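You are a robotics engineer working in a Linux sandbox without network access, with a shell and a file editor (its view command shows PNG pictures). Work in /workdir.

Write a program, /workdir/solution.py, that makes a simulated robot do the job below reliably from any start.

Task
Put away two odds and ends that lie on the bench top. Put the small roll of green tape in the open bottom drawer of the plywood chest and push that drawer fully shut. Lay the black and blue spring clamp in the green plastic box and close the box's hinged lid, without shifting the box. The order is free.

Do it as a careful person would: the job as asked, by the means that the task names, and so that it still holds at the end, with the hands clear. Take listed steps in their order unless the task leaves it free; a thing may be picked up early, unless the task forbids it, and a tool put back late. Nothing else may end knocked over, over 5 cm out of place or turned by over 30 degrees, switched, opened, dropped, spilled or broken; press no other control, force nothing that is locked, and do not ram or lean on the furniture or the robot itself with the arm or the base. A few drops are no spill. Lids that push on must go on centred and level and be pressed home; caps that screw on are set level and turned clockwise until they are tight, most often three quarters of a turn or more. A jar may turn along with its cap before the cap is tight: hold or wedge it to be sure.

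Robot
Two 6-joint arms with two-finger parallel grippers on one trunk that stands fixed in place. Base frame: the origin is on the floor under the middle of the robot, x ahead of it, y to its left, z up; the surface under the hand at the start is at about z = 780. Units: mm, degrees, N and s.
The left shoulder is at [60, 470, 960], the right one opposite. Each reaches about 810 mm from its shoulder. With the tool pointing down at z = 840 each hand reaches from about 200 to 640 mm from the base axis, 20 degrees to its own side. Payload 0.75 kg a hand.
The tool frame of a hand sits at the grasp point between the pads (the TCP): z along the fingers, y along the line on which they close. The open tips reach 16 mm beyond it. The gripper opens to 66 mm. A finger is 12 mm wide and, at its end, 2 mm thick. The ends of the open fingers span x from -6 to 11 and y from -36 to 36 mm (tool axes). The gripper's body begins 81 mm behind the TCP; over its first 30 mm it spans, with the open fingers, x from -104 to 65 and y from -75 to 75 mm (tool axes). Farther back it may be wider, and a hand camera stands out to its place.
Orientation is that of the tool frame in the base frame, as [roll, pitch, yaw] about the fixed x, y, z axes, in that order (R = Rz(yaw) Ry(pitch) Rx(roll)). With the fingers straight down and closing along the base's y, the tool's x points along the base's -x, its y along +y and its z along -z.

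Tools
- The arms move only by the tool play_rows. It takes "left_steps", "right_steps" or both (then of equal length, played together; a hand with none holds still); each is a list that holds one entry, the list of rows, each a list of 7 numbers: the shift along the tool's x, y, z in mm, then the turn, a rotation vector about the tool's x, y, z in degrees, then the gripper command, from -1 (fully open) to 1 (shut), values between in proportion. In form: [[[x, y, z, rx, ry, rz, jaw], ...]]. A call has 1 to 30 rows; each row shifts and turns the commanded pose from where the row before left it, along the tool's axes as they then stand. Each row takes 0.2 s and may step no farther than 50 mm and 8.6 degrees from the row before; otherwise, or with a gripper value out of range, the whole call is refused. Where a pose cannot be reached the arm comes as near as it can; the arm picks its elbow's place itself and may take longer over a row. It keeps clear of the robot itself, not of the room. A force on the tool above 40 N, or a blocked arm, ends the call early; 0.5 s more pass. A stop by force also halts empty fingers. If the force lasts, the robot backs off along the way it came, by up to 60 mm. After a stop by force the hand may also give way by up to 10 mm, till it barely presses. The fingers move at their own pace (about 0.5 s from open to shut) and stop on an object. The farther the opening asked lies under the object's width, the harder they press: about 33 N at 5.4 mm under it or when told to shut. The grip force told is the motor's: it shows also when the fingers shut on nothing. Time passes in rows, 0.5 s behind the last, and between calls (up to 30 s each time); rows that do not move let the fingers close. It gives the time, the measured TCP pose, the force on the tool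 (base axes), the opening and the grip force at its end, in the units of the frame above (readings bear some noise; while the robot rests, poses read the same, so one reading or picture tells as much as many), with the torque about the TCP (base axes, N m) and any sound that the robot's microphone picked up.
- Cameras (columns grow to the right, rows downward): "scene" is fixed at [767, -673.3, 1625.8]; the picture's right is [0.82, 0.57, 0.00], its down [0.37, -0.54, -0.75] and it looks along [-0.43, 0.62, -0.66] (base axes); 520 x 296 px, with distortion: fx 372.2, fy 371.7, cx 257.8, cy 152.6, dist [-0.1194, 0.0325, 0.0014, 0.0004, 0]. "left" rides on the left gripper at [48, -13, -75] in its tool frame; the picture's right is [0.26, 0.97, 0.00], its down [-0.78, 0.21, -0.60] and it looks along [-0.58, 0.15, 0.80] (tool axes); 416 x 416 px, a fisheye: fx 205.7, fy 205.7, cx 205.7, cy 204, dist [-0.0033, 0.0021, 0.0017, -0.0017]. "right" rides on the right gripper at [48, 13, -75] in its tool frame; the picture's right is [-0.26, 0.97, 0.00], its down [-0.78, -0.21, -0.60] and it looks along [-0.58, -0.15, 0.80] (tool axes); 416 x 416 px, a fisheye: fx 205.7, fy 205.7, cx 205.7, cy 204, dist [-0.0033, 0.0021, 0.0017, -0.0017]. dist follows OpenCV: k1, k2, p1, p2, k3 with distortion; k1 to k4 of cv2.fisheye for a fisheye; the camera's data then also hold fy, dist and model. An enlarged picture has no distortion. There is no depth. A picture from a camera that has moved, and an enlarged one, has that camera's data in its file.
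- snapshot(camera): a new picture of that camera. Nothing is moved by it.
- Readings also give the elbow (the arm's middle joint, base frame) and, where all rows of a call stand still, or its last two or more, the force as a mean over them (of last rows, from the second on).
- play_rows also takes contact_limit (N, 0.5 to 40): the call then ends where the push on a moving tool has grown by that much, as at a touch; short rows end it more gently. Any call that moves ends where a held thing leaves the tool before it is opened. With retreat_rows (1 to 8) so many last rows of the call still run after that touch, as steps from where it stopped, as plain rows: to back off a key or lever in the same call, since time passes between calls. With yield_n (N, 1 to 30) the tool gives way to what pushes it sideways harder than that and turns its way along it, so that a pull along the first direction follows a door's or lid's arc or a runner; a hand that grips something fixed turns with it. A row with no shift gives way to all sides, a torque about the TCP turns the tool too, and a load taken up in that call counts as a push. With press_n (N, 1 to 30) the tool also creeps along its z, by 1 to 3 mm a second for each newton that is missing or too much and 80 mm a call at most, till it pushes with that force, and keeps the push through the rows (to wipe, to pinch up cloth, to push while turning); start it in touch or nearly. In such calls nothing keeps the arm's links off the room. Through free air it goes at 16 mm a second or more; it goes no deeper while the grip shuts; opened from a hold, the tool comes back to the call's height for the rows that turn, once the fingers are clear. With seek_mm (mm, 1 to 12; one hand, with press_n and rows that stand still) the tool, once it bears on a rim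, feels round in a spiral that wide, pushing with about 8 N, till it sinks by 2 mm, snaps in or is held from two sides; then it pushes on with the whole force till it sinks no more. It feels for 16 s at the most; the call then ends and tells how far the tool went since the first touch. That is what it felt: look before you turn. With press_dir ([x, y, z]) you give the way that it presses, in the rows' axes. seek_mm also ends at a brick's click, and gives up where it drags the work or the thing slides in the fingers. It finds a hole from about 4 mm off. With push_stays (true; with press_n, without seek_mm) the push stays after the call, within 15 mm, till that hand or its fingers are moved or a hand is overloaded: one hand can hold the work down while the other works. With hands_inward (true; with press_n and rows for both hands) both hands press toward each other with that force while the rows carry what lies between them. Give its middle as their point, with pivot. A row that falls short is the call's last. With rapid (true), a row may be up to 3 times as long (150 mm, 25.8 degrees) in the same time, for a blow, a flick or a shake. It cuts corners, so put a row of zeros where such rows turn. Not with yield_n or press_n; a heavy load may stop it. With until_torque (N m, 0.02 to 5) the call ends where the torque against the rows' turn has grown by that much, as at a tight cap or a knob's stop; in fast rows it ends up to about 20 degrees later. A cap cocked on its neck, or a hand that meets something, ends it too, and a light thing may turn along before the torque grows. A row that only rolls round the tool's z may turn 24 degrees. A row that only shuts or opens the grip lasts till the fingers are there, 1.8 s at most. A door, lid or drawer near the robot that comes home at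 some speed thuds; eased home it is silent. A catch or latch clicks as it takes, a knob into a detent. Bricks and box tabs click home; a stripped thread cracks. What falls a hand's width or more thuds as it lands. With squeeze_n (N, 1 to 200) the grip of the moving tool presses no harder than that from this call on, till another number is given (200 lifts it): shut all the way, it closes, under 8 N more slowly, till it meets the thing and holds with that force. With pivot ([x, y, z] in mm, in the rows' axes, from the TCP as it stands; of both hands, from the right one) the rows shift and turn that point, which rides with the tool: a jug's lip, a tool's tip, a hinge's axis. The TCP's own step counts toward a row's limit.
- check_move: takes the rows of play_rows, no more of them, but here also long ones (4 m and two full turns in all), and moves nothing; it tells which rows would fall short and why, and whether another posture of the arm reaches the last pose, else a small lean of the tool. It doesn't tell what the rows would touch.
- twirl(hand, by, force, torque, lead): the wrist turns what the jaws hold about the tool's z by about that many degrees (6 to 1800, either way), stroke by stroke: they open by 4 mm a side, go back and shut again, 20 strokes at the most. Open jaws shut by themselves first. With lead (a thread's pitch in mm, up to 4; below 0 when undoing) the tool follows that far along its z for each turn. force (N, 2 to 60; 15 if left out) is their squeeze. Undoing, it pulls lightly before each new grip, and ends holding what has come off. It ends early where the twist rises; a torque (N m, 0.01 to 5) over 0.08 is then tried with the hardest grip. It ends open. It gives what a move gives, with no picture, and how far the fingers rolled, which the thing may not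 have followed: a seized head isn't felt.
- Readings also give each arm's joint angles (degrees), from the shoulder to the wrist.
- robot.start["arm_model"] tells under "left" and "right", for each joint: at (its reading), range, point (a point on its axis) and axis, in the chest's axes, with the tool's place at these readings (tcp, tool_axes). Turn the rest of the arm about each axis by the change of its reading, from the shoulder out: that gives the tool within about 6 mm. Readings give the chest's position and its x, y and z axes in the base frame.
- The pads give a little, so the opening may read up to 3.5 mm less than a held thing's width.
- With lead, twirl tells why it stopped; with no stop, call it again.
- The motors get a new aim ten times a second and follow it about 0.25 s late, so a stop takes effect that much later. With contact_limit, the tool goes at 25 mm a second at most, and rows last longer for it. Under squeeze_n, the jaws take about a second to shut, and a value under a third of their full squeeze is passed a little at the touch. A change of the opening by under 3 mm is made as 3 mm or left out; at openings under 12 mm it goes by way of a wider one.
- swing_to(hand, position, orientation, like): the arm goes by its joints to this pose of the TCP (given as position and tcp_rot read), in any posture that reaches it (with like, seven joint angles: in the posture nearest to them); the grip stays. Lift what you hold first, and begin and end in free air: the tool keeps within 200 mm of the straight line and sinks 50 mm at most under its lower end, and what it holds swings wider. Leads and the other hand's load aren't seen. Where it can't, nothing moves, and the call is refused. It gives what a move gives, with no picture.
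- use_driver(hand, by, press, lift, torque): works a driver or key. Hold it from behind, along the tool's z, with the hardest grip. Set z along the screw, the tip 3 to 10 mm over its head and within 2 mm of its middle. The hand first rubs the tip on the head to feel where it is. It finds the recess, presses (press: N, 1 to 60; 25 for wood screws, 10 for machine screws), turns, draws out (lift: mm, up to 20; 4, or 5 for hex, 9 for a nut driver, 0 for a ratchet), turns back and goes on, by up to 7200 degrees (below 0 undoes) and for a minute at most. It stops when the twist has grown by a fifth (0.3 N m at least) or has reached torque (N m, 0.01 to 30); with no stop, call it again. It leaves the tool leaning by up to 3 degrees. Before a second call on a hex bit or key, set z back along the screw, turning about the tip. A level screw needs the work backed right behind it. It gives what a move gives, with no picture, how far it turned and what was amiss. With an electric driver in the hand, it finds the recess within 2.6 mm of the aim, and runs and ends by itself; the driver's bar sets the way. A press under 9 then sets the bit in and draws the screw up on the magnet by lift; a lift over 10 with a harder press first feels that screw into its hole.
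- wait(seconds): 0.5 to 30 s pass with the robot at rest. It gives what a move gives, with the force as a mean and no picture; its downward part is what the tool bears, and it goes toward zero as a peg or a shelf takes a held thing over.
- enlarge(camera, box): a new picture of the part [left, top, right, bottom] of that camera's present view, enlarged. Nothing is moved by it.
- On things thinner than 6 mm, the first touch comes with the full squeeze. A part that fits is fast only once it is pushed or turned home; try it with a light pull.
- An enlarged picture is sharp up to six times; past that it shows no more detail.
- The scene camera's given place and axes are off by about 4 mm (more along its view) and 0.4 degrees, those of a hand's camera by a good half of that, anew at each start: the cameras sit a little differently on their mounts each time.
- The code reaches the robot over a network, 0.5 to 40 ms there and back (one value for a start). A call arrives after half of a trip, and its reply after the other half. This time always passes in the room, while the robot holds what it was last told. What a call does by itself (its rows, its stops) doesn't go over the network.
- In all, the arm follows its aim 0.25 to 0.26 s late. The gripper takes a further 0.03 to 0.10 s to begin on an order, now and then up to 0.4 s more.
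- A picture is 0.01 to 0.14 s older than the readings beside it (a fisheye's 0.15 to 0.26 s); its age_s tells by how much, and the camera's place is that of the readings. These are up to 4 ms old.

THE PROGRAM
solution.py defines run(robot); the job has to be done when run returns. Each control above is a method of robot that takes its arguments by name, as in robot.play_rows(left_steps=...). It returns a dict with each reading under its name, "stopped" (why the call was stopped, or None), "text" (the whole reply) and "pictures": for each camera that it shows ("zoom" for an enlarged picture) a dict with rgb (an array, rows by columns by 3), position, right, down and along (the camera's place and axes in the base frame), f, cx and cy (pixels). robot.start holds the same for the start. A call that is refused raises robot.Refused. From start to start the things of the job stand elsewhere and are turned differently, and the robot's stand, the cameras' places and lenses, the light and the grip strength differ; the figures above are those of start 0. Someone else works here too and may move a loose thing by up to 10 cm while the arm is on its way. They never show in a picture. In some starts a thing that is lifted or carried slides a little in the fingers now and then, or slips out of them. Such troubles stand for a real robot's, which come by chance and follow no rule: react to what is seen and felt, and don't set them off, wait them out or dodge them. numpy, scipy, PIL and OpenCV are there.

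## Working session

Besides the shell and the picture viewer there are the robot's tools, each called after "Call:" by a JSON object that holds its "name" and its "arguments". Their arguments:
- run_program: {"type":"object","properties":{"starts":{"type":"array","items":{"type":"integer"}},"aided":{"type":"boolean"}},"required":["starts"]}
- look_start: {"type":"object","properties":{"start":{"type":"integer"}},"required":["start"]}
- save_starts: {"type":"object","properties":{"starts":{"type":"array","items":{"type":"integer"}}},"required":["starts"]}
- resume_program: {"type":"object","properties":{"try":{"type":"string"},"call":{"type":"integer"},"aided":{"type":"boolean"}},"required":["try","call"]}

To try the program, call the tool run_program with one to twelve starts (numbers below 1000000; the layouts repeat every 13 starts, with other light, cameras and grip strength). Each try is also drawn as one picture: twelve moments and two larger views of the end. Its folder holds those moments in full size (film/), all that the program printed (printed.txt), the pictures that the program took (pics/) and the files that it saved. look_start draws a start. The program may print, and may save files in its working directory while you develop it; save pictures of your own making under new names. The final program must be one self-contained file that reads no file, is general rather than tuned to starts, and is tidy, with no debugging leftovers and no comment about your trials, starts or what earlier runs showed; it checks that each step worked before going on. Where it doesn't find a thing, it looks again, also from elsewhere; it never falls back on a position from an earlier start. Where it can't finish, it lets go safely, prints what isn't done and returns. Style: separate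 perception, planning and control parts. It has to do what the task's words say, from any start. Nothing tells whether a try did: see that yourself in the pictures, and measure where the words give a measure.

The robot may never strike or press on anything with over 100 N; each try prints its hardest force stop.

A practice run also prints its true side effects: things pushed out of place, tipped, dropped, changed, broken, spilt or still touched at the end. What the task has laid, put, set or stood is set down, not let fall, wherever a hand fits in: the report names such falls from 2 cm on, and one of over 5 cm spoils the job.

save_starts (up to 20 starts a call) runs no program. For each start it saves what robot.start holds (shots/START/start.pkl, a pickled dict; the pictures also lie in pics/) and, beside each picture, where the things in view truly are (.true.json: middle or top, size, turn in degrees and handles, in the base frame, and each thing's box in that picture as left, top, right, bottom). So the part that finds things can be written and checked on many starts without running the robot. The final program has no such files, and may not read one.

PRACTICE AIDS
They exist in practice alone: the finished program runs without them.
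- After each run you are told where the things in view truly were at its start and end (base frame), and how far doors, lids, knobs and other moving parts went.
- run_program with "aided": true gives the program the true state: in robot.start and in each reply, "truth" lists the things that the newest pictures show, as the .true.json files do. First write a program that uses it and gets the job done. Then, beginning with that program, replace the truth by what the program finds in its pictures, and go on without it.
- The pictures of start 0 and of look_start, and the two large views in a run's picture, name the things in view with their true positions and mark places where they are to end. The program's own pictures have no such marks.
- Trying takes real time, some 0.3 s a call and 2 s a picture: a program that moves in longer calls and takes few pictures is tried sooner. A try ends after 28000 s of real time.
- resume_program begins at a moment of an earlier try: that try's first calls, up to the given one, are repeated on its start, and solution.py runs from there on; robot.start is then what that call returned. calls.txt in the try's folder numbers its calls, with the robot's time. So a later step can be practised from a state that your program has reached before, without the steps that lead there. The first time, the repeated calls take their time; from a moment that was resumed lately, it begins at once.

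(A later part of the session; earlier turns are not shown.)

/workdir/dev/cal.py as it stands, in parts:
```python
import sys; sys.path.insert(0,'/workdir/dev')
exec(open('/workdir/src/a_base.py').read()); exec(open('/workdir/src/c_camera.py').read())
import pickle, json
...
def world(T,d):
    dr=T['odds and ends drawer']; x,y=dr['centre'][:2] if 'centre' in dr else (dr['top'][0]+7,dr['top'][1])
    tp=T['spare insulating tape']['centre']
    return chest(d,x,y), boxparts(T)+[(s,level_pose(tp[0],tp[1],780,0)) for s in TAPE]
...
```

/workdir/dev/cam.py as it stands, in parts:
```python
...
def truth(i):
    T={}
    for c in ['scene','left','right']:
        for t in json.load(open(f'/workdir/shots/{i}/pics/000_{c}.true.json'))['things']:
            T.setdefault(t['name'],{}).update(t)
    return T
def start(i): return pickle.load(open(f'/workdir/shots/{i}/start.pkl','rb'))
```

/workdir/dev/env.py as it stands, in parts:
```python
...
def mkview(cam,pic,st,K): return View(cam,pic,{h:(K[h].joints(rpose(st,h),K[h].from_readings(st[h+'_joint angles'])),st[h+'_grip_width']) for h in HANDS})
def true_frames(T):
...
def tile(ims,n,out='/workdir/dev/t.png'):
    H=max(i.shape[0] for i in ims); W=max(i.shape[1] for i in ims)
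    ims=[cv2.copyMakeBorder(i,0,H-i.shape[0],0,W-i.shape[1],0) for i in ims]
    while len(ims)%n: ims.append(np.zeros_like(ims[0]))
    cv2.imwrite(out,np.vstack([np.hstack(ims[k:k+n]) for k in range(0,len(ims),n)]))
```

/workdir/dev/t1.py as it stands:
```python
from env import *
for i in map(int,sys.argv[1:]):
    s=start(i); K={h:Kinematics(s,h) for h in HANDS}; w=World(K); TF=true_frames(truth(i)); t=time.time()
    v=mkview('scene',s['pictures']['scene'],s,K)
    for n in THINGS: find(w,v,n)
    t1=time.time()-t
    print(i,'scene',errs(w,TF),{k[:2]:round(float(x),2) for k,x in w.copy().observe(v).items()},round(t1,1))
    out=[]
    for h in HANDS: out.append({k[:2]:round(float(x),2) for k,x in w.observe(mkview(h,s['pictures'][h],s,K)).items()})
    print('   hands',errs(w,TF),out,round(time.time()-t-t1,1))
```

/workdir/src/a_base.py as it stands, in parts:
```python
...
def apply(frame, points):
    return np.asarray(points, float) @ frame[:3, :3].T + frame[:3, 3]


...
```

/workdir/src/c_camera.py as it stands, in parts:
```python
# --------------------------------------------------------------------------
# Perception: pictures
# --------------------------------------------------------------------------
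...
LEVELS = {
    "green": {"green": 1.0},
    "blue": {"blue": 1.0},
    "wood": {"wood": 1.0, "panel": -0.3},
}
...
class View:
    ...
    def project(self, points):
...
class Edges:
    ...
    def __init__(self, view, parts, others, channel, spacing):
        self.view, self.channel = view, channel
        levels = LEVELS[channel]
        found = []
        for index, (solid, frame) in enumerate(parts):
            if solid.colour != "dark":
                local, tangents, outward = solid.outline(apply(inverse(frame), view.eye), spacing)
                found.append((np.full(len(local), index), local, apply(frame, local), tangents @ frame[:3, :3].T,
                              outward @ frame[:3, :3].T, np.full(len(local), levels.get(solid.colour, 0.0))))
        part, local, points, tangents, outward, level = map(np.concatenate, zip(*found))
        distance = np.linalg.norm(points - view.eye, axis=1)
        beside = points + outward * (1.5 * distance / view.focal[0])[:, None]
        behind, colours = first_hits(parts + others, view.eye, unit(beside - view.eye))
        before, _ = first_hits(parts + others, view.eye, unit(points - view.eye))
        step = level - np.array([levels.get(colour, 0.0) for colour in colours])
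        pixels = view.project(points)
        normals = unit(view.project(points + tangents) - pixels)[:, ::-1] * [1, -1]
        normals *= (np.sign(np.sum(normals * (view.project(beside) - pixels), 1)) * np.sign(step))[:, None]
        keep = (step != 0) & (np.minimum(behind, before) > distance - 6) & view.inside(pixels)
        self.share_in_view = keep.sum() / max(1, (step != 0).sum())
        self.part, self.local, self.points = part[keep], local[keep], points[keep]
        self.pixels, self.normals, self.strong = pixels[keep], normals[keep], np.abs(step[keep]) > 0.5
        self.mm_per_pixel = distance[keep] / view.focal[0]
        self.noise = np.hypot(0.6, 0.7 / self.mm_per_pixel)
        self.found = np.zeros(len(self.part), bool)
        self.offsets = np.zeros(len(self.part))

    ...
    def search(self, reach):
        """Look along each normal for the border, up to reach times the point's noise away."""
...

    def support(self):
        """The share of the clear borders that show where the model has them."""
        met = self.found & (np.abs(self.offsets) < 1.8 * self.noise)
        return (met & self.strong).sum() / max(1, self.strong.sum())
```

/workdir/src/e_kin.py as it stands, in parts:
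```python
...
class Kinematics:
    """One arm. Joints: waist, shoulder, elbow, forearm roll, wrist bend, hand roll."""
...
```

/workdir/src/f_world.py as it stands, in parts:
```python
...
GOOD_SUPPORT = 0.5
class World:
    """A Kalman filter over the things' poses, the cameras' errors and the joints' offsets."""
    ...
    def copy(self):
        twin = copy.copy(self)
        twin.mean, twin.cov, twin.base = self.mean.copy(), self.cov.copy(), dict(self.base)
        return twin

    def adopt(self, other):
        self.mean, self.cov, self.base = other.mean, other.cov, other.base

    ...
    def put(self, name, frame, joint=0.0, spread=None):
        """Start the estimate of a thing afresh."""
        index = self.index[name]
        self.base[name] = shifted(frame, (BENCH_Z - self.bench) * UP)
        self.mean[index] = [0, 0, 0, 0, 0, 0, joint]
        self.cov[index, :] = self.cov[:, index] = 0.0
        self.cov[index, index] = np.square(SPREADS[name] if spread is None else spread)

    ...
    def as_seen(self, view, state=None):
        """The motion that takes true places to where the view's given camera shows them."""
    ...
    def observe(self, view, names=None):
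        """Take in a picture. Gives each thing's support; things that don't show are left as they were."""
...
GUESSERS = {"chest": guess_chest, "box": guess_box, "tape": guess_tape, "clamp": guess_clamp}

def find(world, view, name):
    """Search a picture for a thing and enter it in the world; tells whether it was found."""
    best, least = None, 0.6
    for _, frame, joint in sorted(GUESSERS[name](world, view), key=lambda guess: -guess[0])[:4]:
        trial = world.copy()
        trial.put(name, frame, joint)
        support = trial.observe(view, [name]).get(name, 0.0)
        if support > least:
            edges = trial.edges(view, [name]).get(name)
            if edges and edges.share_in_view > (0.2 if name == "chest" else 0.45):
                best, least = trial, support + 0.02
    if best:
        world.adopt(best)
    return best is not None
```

View /workdir/dev/t.png

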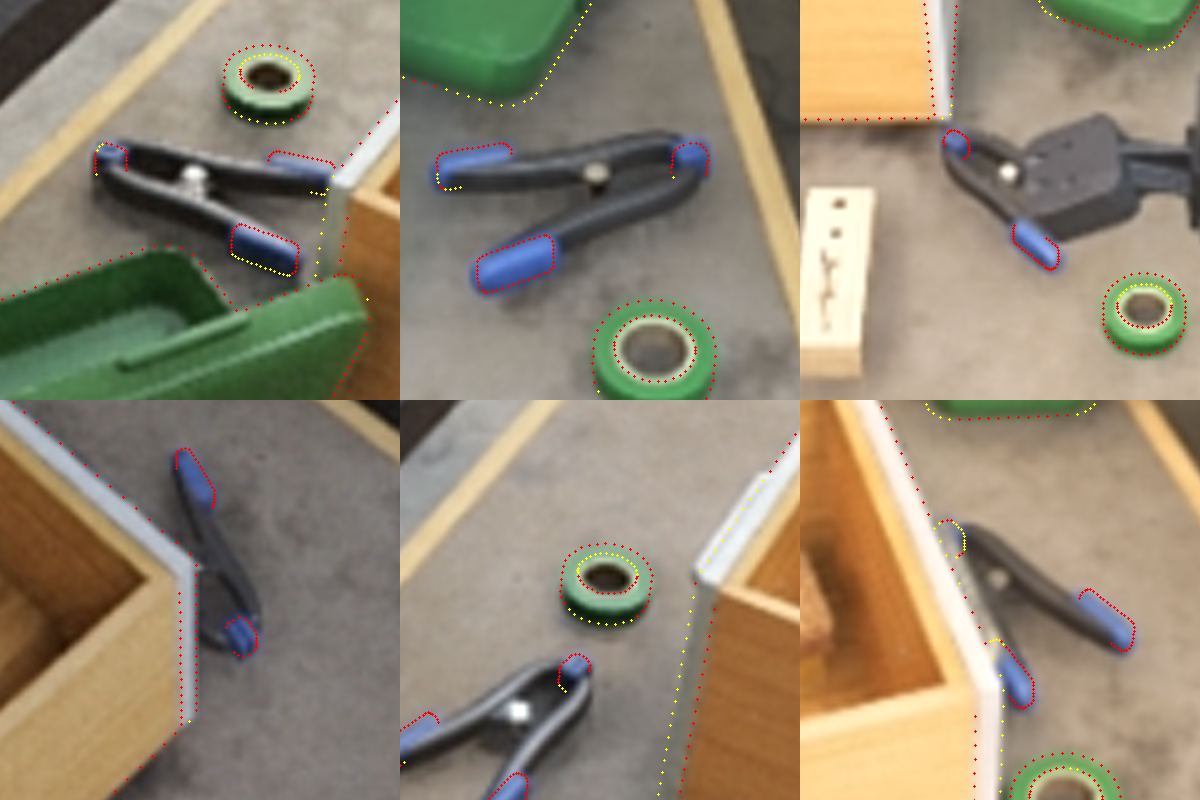

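```bash
cd /workdir/dev; export OMP_NUM_THREADS=1; python - <<'E'
p='/workdir/src/c_camera.py'; s=open(p).read()
a=s.index('    def support(self):')
s=s[:a]+'''    def met(self):
        return self.found & (np.abs(self.offsets) < 1.8 * self.noise)

    def support(self):
        """The share of the clear borders that show where the model has them; no coloured part may be missing."""
        met = self.met()
        shares = [met[self.part == part].mean() + 0.3 for part in self.coloured if np.sum(self.part == part) >= 8]
        return min([(met & self.strong).sum() / max(1, self.strong.sum()), *shares])

    def evidence(self):
        return np.sum(np.where(self.met(), 1.0, -0.6) * self.strong)


'''
s=s.replace('''        levels = LEVELS[channel]
''','''        self.coloured = [index for index, (solid, _) in enumerate(parts) if solid.colour == channel]
        levels = LEVELS[channel]
''')
open(p,'w').write(s)
p='/workdir/src/f_world.py'; s=open(p).read()
a=s.index('def find(')
s=s[:a]+'''def find(world, view, name):
    """Search a picture for a thing and enter it in the world; tells whether it was found."""
    guesses = []
    for _, frame, joint in sorted(GUESSERS[name](world, view), key=lambda guess: -guess[0]):
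        if len(guesses) < 4 and all(np.abs(frame - f).max() > 15 or np.abs(frame - f)[:3, :3].max() > 0.12 or joint != j
                                    for f, j in guesses):
            guesses.append((frame, joint))
    best, most = None, 10.0
    for frame, joint in guesses:
        trial = world.copy()
        trial.put(name, frame, joint)
        if trial.observe(view, [name]).get(name, 0.0) < GOOD_SUPPORT + 0.05:
            continue
        edges = trial.edges(view, [name]).get(name)
        if edges and edges.share_in_view > (0.2 if name == "chest" else 0.33):
            edges.search(3)
            if edges.evidence() > most:
                best, most = trial, 1.05 * edges.evidence()
    if best:
        world.adopt(best)
    return best is not None


'''
open(p,'w').write(s)
E
python t1.py $(seq 0 19)
```

```text
0 scene  chest:-8,-6,0.2d,j2 box:-7,-8,-0.1d,j0 tape:-11,-10 clamp:-11,-9,-1.0d {'ch': 0.8, 'bo': 0.91, 'ta': 0.62, 'cl': 0.7} 1.5
   hands  chest:-5,-4,0.4d,j1 box:-3,-7,-0.4d,j-0 tape:-8,-7 clamp:-7,-7,0.5d [{'ch': 0.74, 'bo': 0.66, 'ta': 0.92, 'cl': 0.99}, {'bo': 0.9}] 0.6
1 scene  chest:-3,1,-0.2d,j1 box:-6,2,0.4d,j-1 tape:-7,4 clamp:-7,2,-0.2d {'ch': 0.84, 'bo': 0.76, 'ta': 0.71, 'cl': 0.96} 1.4
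   hands  chest:-3,3,0.1d,j2 box:-5,2,0.5d,j-0 tape:-6,3 clamp:-6,4,-0.3d [{'ch': 0.3, 'bo': 0.95, 'ta': 1.0, 'cl': 1.0}, {'ch': 0.95, 'bo': 0.96, 'ta': 0.82, 'cl': 0.95}] 0.8
2 scene  chest:-6,3,0.1d,j1 box:-4,-1,-0.4d,j-0 tape:-8,5 clamp:-7,4,-0.5d {'ch': 0.73, 'bo': 0.96, 'ta': 0.65, 'cl': 0.93} 1.4
   hands  chest:-4,1,0.1d,j1 box:-2,-3,0.1d,j0 tape:-5,2 clamp:-5,1,0.3d [{'ch': 0.3, 'bo': 0.7, 'ta': 1.0, 'cl': 1.0}, {'bo': 0.93}] 0.8
3 scene  chest:-4,-8,0.6d,j2 box:-5,-17,0.7d,j-1 tape:-9,-10 clamp:-9,-10,0.3d {'ch': 0.75, 'bo': 0.93, 'ta': 0.79, 'cl': 1.0} 1.5
   hands  chest:-4,-0,0.5d,j1 box:-5,-5,0.7d,j0 tape:-8,-3 clamp:-6,-3,0.7d [{'ch': 1.0, 'ta': 1.0, 'cl': 1.0}, {'ch': 0.3, 'bo': 0.84, 'ta': 0.86, 'cl': 0.69}] 0.8
4 scene  chest:2,8,0.5d,j1 box:4,2,-0.3d,j-3 tape:-1,4 clamp:0,7,0.4d {'ch': 0.72, 'bo': 0.82, 'ta': 1.0, 'cl': 0.96} 1.4
   hands  chest:2,3,0.5d,j2 box:3,-1,0.6d,j0 tape:-2,1 clamp:0,2,0.5d [{'ch': 0.3, 'bo': 0.88, 'ta': 0.97, 'cl': 0.8}, {'ch': 0.93, 'bo': 0.85, 'ta': 0.81, 'cl': 0.93}] 0.8
5 scene  chest:8,-16,0.2d,j4 box:6,-9,0.0d,j0 tape:7,-6 clamp:6,-6,-0.2d {'ch': 0.81, 'bo': 0.93, 'ta': 1.0, 'cl': 1.0} 1.4
   hands  chest:2,-7,-0.1d,j2 box:-2,-2,-0.3d,j1 tape:1,-1 clamp:0,-0,-0.7d [{'ch': 0.74, 'bo': 0.54, 'ta': 1.0, 'cl': 0.96}, {'ch': 1.0, 'bo': 0.87, 'ta': 0.82, 'cl': 0.94}] 0.7
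6 scene  chest:-2,2,0.3d,j1 box:-2,-5,0.8d,j-2 tape:-4,0 clamp:-3,-1,-1.3d {'ch': 0.8, 'bo': 0.84, 'ta': 1.0, 'cl': 0.94} 1.5
   hands  chest:1,4,0.4d,j1 box:0,-1,0.3d,j0 tape:-3,2 clamp:-2,3,-0.3d [{'ch': 0.34, 'bo': 0.8, 'ta': 0.86, 'cl': 0.94}, {'ch': 0.95, 'bo': 0.79, 'ta': 0.67, 'cl': 0.87}] 0.8
7 scene  chest:6,-0,0.4d,j-1 box:10,-5,0.4d,j0 tape:8,-3 clamp:7,-4,-1.8d {'ch': 0.69, 'bo': 0.94, 'ta': 0.86, 'cl': 0.99} 1.3
   hands  chest:5,3,0.6d,j-1 box:9,-1,0.4d,j1 tape:6,-0 clamp:7,-0,-1.4d [{'ch': 0.51, 'bo': 0.69, 'ta': 1.0, 'cl': 0.95}, {'ch': 0.72, 'bo': 0.84, 'ta': 0.84, 'cl': 0.57}] 0.6
8 scene  chest:-10,11,0.5d,j0 box:-5,5,0.0d,j0 tape:-11,9 clamp:-11,9,-1.0d {'ch': 0.79, 'bo': 0.85, 'ta': 0.75, 'cl': 0.97} 1.3
   hands  chest:-7,7,0.4d,j-1 box:-3,2,0.3d,j1 tape:-8,6 clamp:-5,5,-0.0d [{'ch': 0.74, 'ta': 0.97}, {'ch': 1.0, 'bo': 0.86, 'ta': 0.93, 'cl': 0.95}] 0.6
9 scene  chest:2,-11,-0.2d,j2 box:-4,-15,-0.7d,j-1 tape:-1,-7 clamp:-1,-6,-1.0d {'ch': 0.81, 'bo': 0.73, 'ta': 0.92, 'cl': 1.0} 1.4
   hands  chest:1,-7,-0.3d,j2 box:-4,-9,-1.2d,j-0 tape:-1,-5 clamp:-1,-3,-0.8d [{'ch': 0.98, 'bo': 0.58, 'ta': 0.89, 'cl': 0.96}, {'ch': 0.0, 'bo': 0.88}] 0.7
10 scene  chest:-6,7,-0.1d,j2 box:-8,7,0.2d,j-1 tape:-9,11 clamp:-8,4,-0.7d {'ch': 0.74, 'bo': 0.87, 'ta': 0.7, 'cl': 0.87} 1.3
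   hands  chest:-6,7,-0.1d,j0 box:-8,7,-0.1d,j-0 tape:-9,9 clamp:-6,7,-0.0d [{'ch': 0.96, 'bo': 0.89, 'ta': 1.0, 'cl': 0.82}, {'ch': 0.5, 'bo': 0.89}] 0.6
11 scene  chest:-7,4,-0.2d,j4 box:-8,3,-0.4d,j-0 tape:-12,8 clamp:-12,6,0.4d {'ch': 0.74, 'bo': 0.95, 'ta': 0.71, 'cl': 0.95} 1.4
   hands  chest:-3,4,-0.2d,j4 box:-4,3,-0.3d,j-0 tape:-8,9 clamp:-7,7,-0.1d [{'ch': 0.48, 'bo': 0.86, 'ta': 0.94, 'cl': 0.98}, {'bo': 0.6}] 0.7
12 scene  chest:NONE box:-2,-11,0.8d,j2 tape:0,-3 clamp:-4,-4,-2.0d {'bo': 0.94, 'ta': 0.99, 'cl': 0.81} 1.2
   hands  chest:NONE box:-2,-6,0.9d,j1 tape:-0,1 clamp:-2,-0,-1.6d [{'bo': 0.74, 'ta': 0.81, 'cl': 0.68}, {'bo': 0.93, 'ta': 0.76, 'cl': 0.78}] 0.4
13 scene  chest:-4,10,0.6d,j-2 box:3,6,0.5d,j-4 tape:-2,8 clamp:-2,7,1.7d {'ch': 0.78, 'bo': 0.67, 'ta': 0.99, 'cl': 0.9} 1.4
   hands  chest:-3,10,0.7d,j-2 box:5,6,0.3d,j-4 tape:-2,7 clamp:-1,7,1.2d [{'ch': 0.33, 'bo': 0.7, 'ta': 0.93, 'cl': 0.97}, {'bo': 0.87}] 0.8
14 scene  chest:NONE box:5,-4,0.2d,j1 tape:2,-1 clamp:0,-1,0.1d {'bo': 0.85, 'ta': 0.93, 'cl': 1.0} 1.3
   hands  chest:NONE box:5,-1,0.6d,j1 tape:2,-0 clamp:2,1,-0.1d [{'bo': 0.99, 'ta': 0.88, 'cl': 0.95}, {'bo': 0.99, 'ta': 0.82, 'cl': 0.95}] 0.4
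15 scene  chest:-4,-1,0.3d,j1 box:-3,-5,0.1d,j0 tape:-5,-4 clamp:-5,-2,-1.1d {'ch': 0.72, 'bo': 0.99, 'ta': 0.72, 'cl': 0.88} 1.3
   hands  chest:-3,-1,0.3d,j1 box:-2,-5,0.2d,j0 tape:-3,-3 clamp:-3,-4,-0.2d [{'ch': 0.34, 'bo': 0.8, 'ta': 0.89, 'cl': 0.97}, {'bo': 0.9}] 0.7
16 scene  chest:-10,13,0.2d,j0 box:-8,15,0.3d,j-1 tape:-8,10 clamp:-10,12,-0.0d {'ch': 0.63, 'bo': 0.84, 'ta': 0.96, 'cl': 0.99} 1.3
   hands  chest:-4,9,0.5d,j1 box:-4,7,0.7d,j-0 tape:-7,6 clamp:-6,7,0.9d [{'ch': 0.0, 'ta': 0.97, 'cl': 1.0}, {'ch': 0.77, 'bo': 0.83, 'ta': 0.73, 'cl': 0.76}] 0.7
17 scene  chest:-8,-14,0.1d,j6 box:-15,-22,0.9d,j-1 tape:-17,-17 clamp:-17,-17,0.7d {'ch': 0.76, 'bo': 0.79, 'ta': 0.94, 'cl': 1.0} 1.3
   hands  chest:-7,-12,0.0d,j4 box:-12,-18,-0.1d,j-1 tape:-12,-13 clamp:-13,-13,0.3d [{'ch': 0.54, 'bo': 0.79, 'ta': 0.94, 'cl': 0.92}, {'ch': 0.0, 'bo': 0.94}] 0.7
18 scene  chest:-3,4,-0.1d,j0 box:-0,2,-0.5d,j0 tape:-2,4 clamp:-3,5,-0.4d {'ch': 0.82, 'bo': 0.97, 'ta': 0.61, 'cl': 0.97} 1.2
   hands  chest:-3,5,-0.1d,j1 box:-1,1,-0.0d,j0 tape:-4,5 clamp:-3,5,-0.5d [{'ch': 0.47, 'bo': 0.75, 'ta': 0.93, 'cl': 0.89}, {'ch': 1.0, 'bo': 0.79, 'cl': 0.9}] 0.7
19 scene  chest:-5,-1,-0.1d,j4 box:-7,-4,-0.5d,j-2 tape:-8,1 clamp:-8,-0,-1.0d {'ch': 0.62, 'bo': 0.75, 'ta': 1.0, 'cl': 1.0} 1.2
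   hands  chest:-0,-2,0.1d,j4 box:-1,-7,-0.2d,j-2 tape:-4,-2 clamp:-4,-3,-0.4d [{'ch': 0.3, 'bo': 0.76, 'ta': 0.86, 'cl': 0.94}, {'ch': 1.0, 'bo': 0.8}] 0.7
```

```bash
cd /workdir/dev; export OMP_NUM_THREADS=1; sed -i 's/if solid.colour == channel\]/if solid.colour == channel != "wood"]/' ../src/c_camera.py; python t1.py 12 14; cat > t5.py <<'E'
from env import *
X0,X1,Y,Z=map(float,sys.argv[1:5]); ims=[]
for i in (7,10,2,3):
    s=start(i); K={h:Kinematics(s,h) for h in HANDS}; w=World(K); TF=true_frames(truth(i))
    v=mkview('scene',s['pictures']['scene'],s,K)
    for m in TF: w.put(m,*TF[m],spread=(.5,.5,0,0,0,.3,.3))
    w.observe(v); M=w.as_seen(v)
    im=cv2.resize((255*(v.rgb[:,:,::-1]/255)**.6).astype(np.uint8),None,fx=1.6,fy=1.6,interpolation=cv2.INTER_CUBIC)
    def line(a,b,c=(0,0,255)):
        for p in v.project(apply(M,np.linspace(a,b,60))): cv2.circle(im,tuple(int(round(k)) for k in (p+.5)*1.6-.5),0,c,-1)
    C=[(X0,-Y,Z),(X1,-Y,Z),(X1,Y,Z),(X0,Y,Z)]
    for k in range(4): line(C[k],C[(k+1)%4])
    line((-120,0,Z),(-120,0,1500),(0,255,0))
    fx=TF['chest'][0][0,3]-260-257; line((fx,-700,780),(fx,700,780),(255,0,0))
    ims.append(im)
tile(ims,2)
E
python t5.py -160 160 590 834
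```

```text
12 scene  chest:2,6,0.2d,j1 box:2,7,0.3d,j0 tape:2,6 clamp:-1,7,-1.8d {'ch': 0.59, 'bo': 0.9, 'ta': 0.97, 'cl': 0.86} 1.3
   hands  chest:1,4,0.6d,j1 box:1,1,1.0d,j0 tape:0,2 clamp:0,4,-1.2d [{'ch': 0.85, 'bo': 0.93, 'ta': 0.76, 'cl': 0.76}, {'ch': 0.99, 'bo': 0.94, 'ta': 0.71, 'cl': 0.83}] 0.6
14 scene  chest:4,3,0.6d,j1 box:9,10,-0.1d,j0 tape:5,5 clamp:3,7,-0.0d {'ch': 0.57, 'bo': 0.87, 'ta': 0.92, 'cl': 1.0} 1.2
   hands  chest:2,2,0.3d,j1 box:2,3,0.3d,j-0 tape:2,2 clamp:1,3,-0.4d [{'ch': 0.83, 'bo': 0.94, 'ta': 0.86, 'cl': 0.98}, {'ch': 0.9, 'bo': 0.91, 'ta': 0.82, 'cl': 0.95}] 0.6
```

View /workdir/dev/t.png

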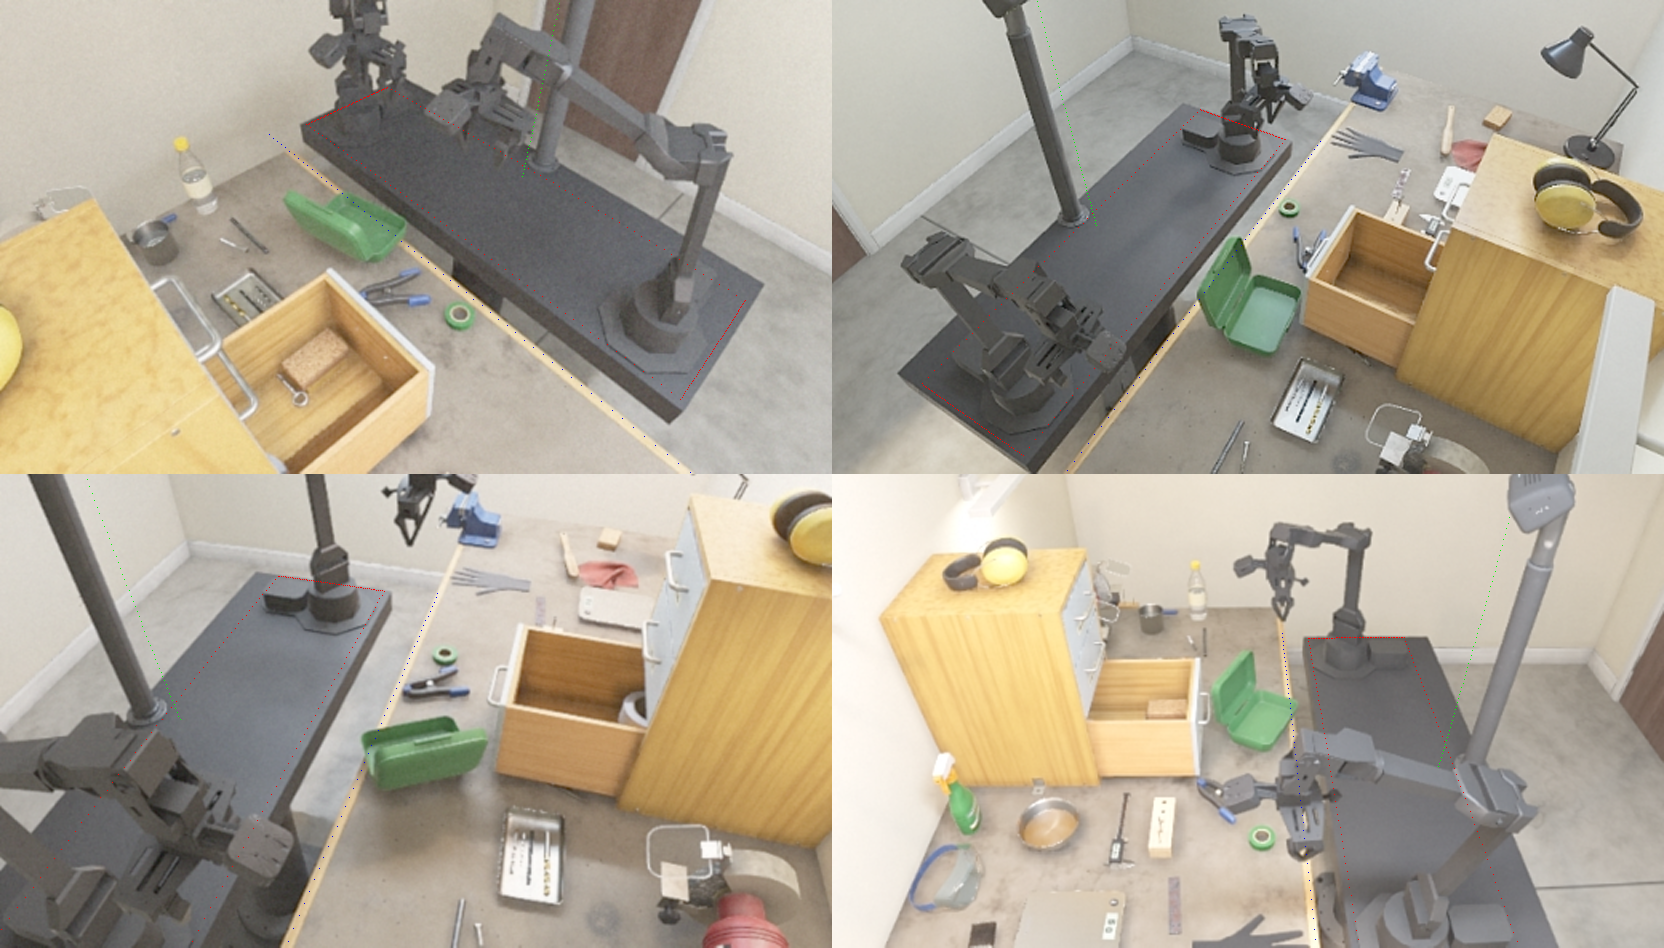

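```bash
cd /workdir/dev; cat p6.py; cat lag2.py | head -40; head -c 3000 ../runs/005_start4/log.txt
```

```text
import pickle
def run(robot):
    rng=np.random.default_rng(1); log=[]
    st=dict(robot.start); K={h:Kinematics(st,h) for h in('left','right')}
    def meas(h): return pose(st[h+'_position'],Rotation.from_euler('xyz',st[h+'_tcp_rot'],degrees=True).as_matrix())
    cmd={h:meas(h) for h in K}; qc={h:K[h].joints(cmd[h]) for h in K}
    def go(h,q,speed):
        n=int(max(2,np.ceil(np.abs(q-qc[h]).max()/speed))); rows=[]
        for s in np.linspace(0,1,n+1)[1:]:
            T=K[h].tool(qc[h]+s*(q-qc[h])); D=inverse(cmd[h])@T; cmd[h]=T; rows.append([*map(float,D[:3,3]),*map(float,turn_vector(D[:3,:3])),-1])
        for i in range(0,n,30):
            r=robot.play_rows(**{h+'_steps':[rows[i:i+30]]}); st.update(r)
            if r['stopped']: cmd[h]=meas(h); q=K[h].joints(cmd[h]); print('stop'); break
        log.append((h,qc[h].copy(),q.copy(),K[h].joints(meas(h)),K[h].from_readings(st[h+'_joint angles']),st[h+'_force'],speed,r['stopped'])); qc[h]=q.copy()
    for h in K: go(h,np.array([K[h].side*0,-20,90,0,105,0]),2)
    h='left'
    for base in ([0,-5,110,0,70,0],[0,25,80,0,70,40],[-3,38,52,10,65,-40],[-20,10,70,-20,90,0]):
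        base=np.array(base,float); go(h,base,2)
        for k in range(14):
            go(h,base+rng.uniform(-1,1,6)*[3,3,5,6,6,6],rng.choice([.5,2]))
        for k in range(4):
            go(h,qc[h]+np.ones(6)*.5*(1 if k<2 else -1),.5)
        st.update(robot.wait(seconds=3)); log.append((h,qc[h].copy(),qc[h].copy(),K[h].joints(meas(h)),K[h].from_readings(st[h+'_joint angles']),st[h+'_force'],0,None))
    pickle.dump(log,open('log.pkl','wb'))
from cal import *
exec(open('/workdir/src/e_kin.py').read())
from scipy.optimize import least_squares
np.set_printoptions(precision=2,suppress=True,linewidth=200)
for s in (5,7):
    st=start(s); K=Kinematics(st,'left'); T0=pose(st['left_position'],Rotation.from_euler('xyz',st['left_tcp_rot'],degrees=True).as_matrix())
    L=pickle.load(open(f'../runs/007_start{s}/log.pkl','rb'))[2:]
    qc=np.array([l[2] for l in L]); qm=np.array([l[3] for l in L]); Tc=K.tool(qc)
    fa,_,_,tool=K.links(qm); rad=lambda P: np.hypot(*(P-K.shoulder)[:,:2].T)
    rw=rad(fa[:,:3,3]); rf=np.hypot(fa[:,0,0],fa[:,1,0])*300
    def res(p,mode):
        C=pose(p[:3])@turn_about(T0[:3,3],p[3:6]); c=K.joints(C@Tc,qc)
        c[:,1]+=p[12]*rw/500*mode; c[:,2]+=p[13]*rf/300*mode
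        b=np.tile(p[6:12],(len(c),1)); b[:,1]+=p[14]*(rw-500)/500*mode
        pred=np.clip(qm[:-1],(c-b)[1:],(c+b)[1:])
        return np.r_[(pred-qm[1:]).ravel(),p*1e-3]
    for mode in(0,1):
        r=least_squares(res,np.r_[np.zeros(6),.2,1,.5,.3,.3,.3,0,0,0],args=(mode,),loss='soft_l1',f_scale=.3)
        C=pose(r.x[:3])@turn_about(T0[:3,3],r.x[3:6])
        print(s,r.x,'rms',np.sqrt((r.fun[:-15].reshape(-1,6)**2).mean(0)),(C@T0)[:3,3],Rotation.from_matrix((C@T0)[:3,:3]).as_euler('xyz',degrees=True),st['left_position'],st['left_tcp_rot'])
behind [303.7, -228.0, 936.6] [0.1, 1.1, 6.7] 105.0 [373.0, -91.0, 801.0] 153.0 []
th100 [319.4, -200.8, 941.5] [-9.7, -12.6, -4.2] 91.7 [373.0, -91.0, 802.0] 153.0 []
th90 [327.7, -176.7, 955.0] [-11.4, -12.8, -4.7] 82.9 [373.0, -91.0, 802.0] 153.0 []
th80 [337.4, -161.7, 958.9] [-11.1, -14.1, -5.1] 76.1 [373.0, -91.0, 802.0] 153.0 []
th70 [345.6, -142.6, 958.4] [-11.8, -15.0, -5.2] 64.4 [373.0, -91.0, 802.0] 153.0 []
th60 [357.1, -123.7, 952.3] [-11.8, -14.6, -4.1] 2.6 [373.0, -91.0, 802.0] 153.0 []
th45 [370.1, -100.0, 940.5] [-13.8, -17.7, -5.1] 2.6 [373.0, -91.0, 802.0] 153.0 []
th30 [379.6, -76.3, 922.3] [-14.6, -19.3, -4.2] 2.6 [373.0, -91.0, 802.0] 153.0 []
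th15 [387.4, -61.7, 895.7] [-15.0, -18.7, -1.6] 2.6 [373.0, -91.0, 802.0] 153.0 []
th5 [392.8, -53.7, 878.0] [-13.3, -19.2, 0.2] 2.5 [373.0, -91.0, 802.0] 153.0 []
dz0 [394.0, -51.4, 877.1] [-14.1, -18.4, 3.2] 2.2 [373.0, -90.0, 802.0] 153.0 []
dz-4 [396.3, -48.1, 875.1] [-2.1, -2.8, 10.1] 1.2 [375.0, -88.0, 802.0] 153.0 []
dz-8 [395.3, -48.5, 872.5] [-7.7, -12.4, 10.7] -0.0 [374.0, -89.0, 802.0] 153.0 ['heard: click']
dz-12 [395.5, -48.4, 872.4] [12.7, 14.1, 27.1] -0.0 [374.0, -89.0, 802.0] 153.0 []
dz-16 [395.4, -48.0, 872.9] [1.9, 2.9, 0.4] -0.0 [374.0, -89.0, 802.0] 153.0 []
dz-20 [395.9, -47.4, 872.5] [-7.5, -8.5, 13.6] -0.0 [374.0, -89.0, 802.0] 153.0 []
dz-24 [397.0, -46.2, 872.6] [8.2, 13.2, 37.9] -0.0 [374.0, -88.0, 803.0] 153.0 []
up [387.7, -58.3, 898.5] [-14.9, -18.0, -5.1] -0.0 [370.0, -94.0, 802.0] 153.0 []
480 [479.3, 232.7, 932.7] [-11.1, 4.5, 2.8] 256.9 [] [33.9, 9.8, 0.0, 130.3, -155.8, 27.1, 162.7]
520 [518.9, 234.1, 930.8] [-11.1, 4.6, 2.0] 217.2 [] [29.9, 14.4, 0.0, 122.8, -162.0, 22.9, 166.8]
560 [559.0, 234.2, 929.2] [-12.2, 3.8, 2.7] 177.2 [] [26.8, 19.5, 0.0, 114.7, -167.4, 19.3, 170.3]
620 [621.8, 235.7, 928.0] [-14.9, 5.6, 2.7] 114.7 [] [22.9, 27.6, 0.0, 100.5, -175.8, 12.9, 174.6]
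680 [679.9, 233.7, 929.8] [-17.0, 4.8, 2.3] 56.8 [] [21.0, 36.0, 0.0, 84.5, -173.9, 5.2, 173.2]
720 [680.3, 233.7, 929.8] [-16.5, 3.1, 1.6] 56.5 [] [21.0, 36.0, 0.0, 84.4, -173.9, 5.1, 173.2]
735 [697.8, 232.6, 930.9] [-19.0, 0.4, 1.7] 38.9 [] [20.5, 38.9, 0.0, 79.0, -175.6, 2.7, 172.0]
742 [706.6, 232.3, 930.8] [-19.8, 1.2, 2.1] 30.4 [] [20.2, 40.4, 0.0, 76.2, -175.6, 1.3, 172.0]
749 [714.4, 232.4, 930.4] [-19.3, 5.3, 1.7] 22.7 [] [20.0, 41.8, 0.0, 73.6, -176.8, 0.3, 174.8]
756 [736.7, 227.7, 929.8] [1.0, -0.8, 2.7] -0.0 ['heard: thud'] [18.8, 46.5, 0.0, 64.2, -150.6, -6.3, 151.0]
763 [737.4, 227.8, 929.1] [-4.0, 2.8, 6.1] -0.0 [] [18.6, 46.9, 0.0, 63.0, -150.2, -8.0, 149.4]
```

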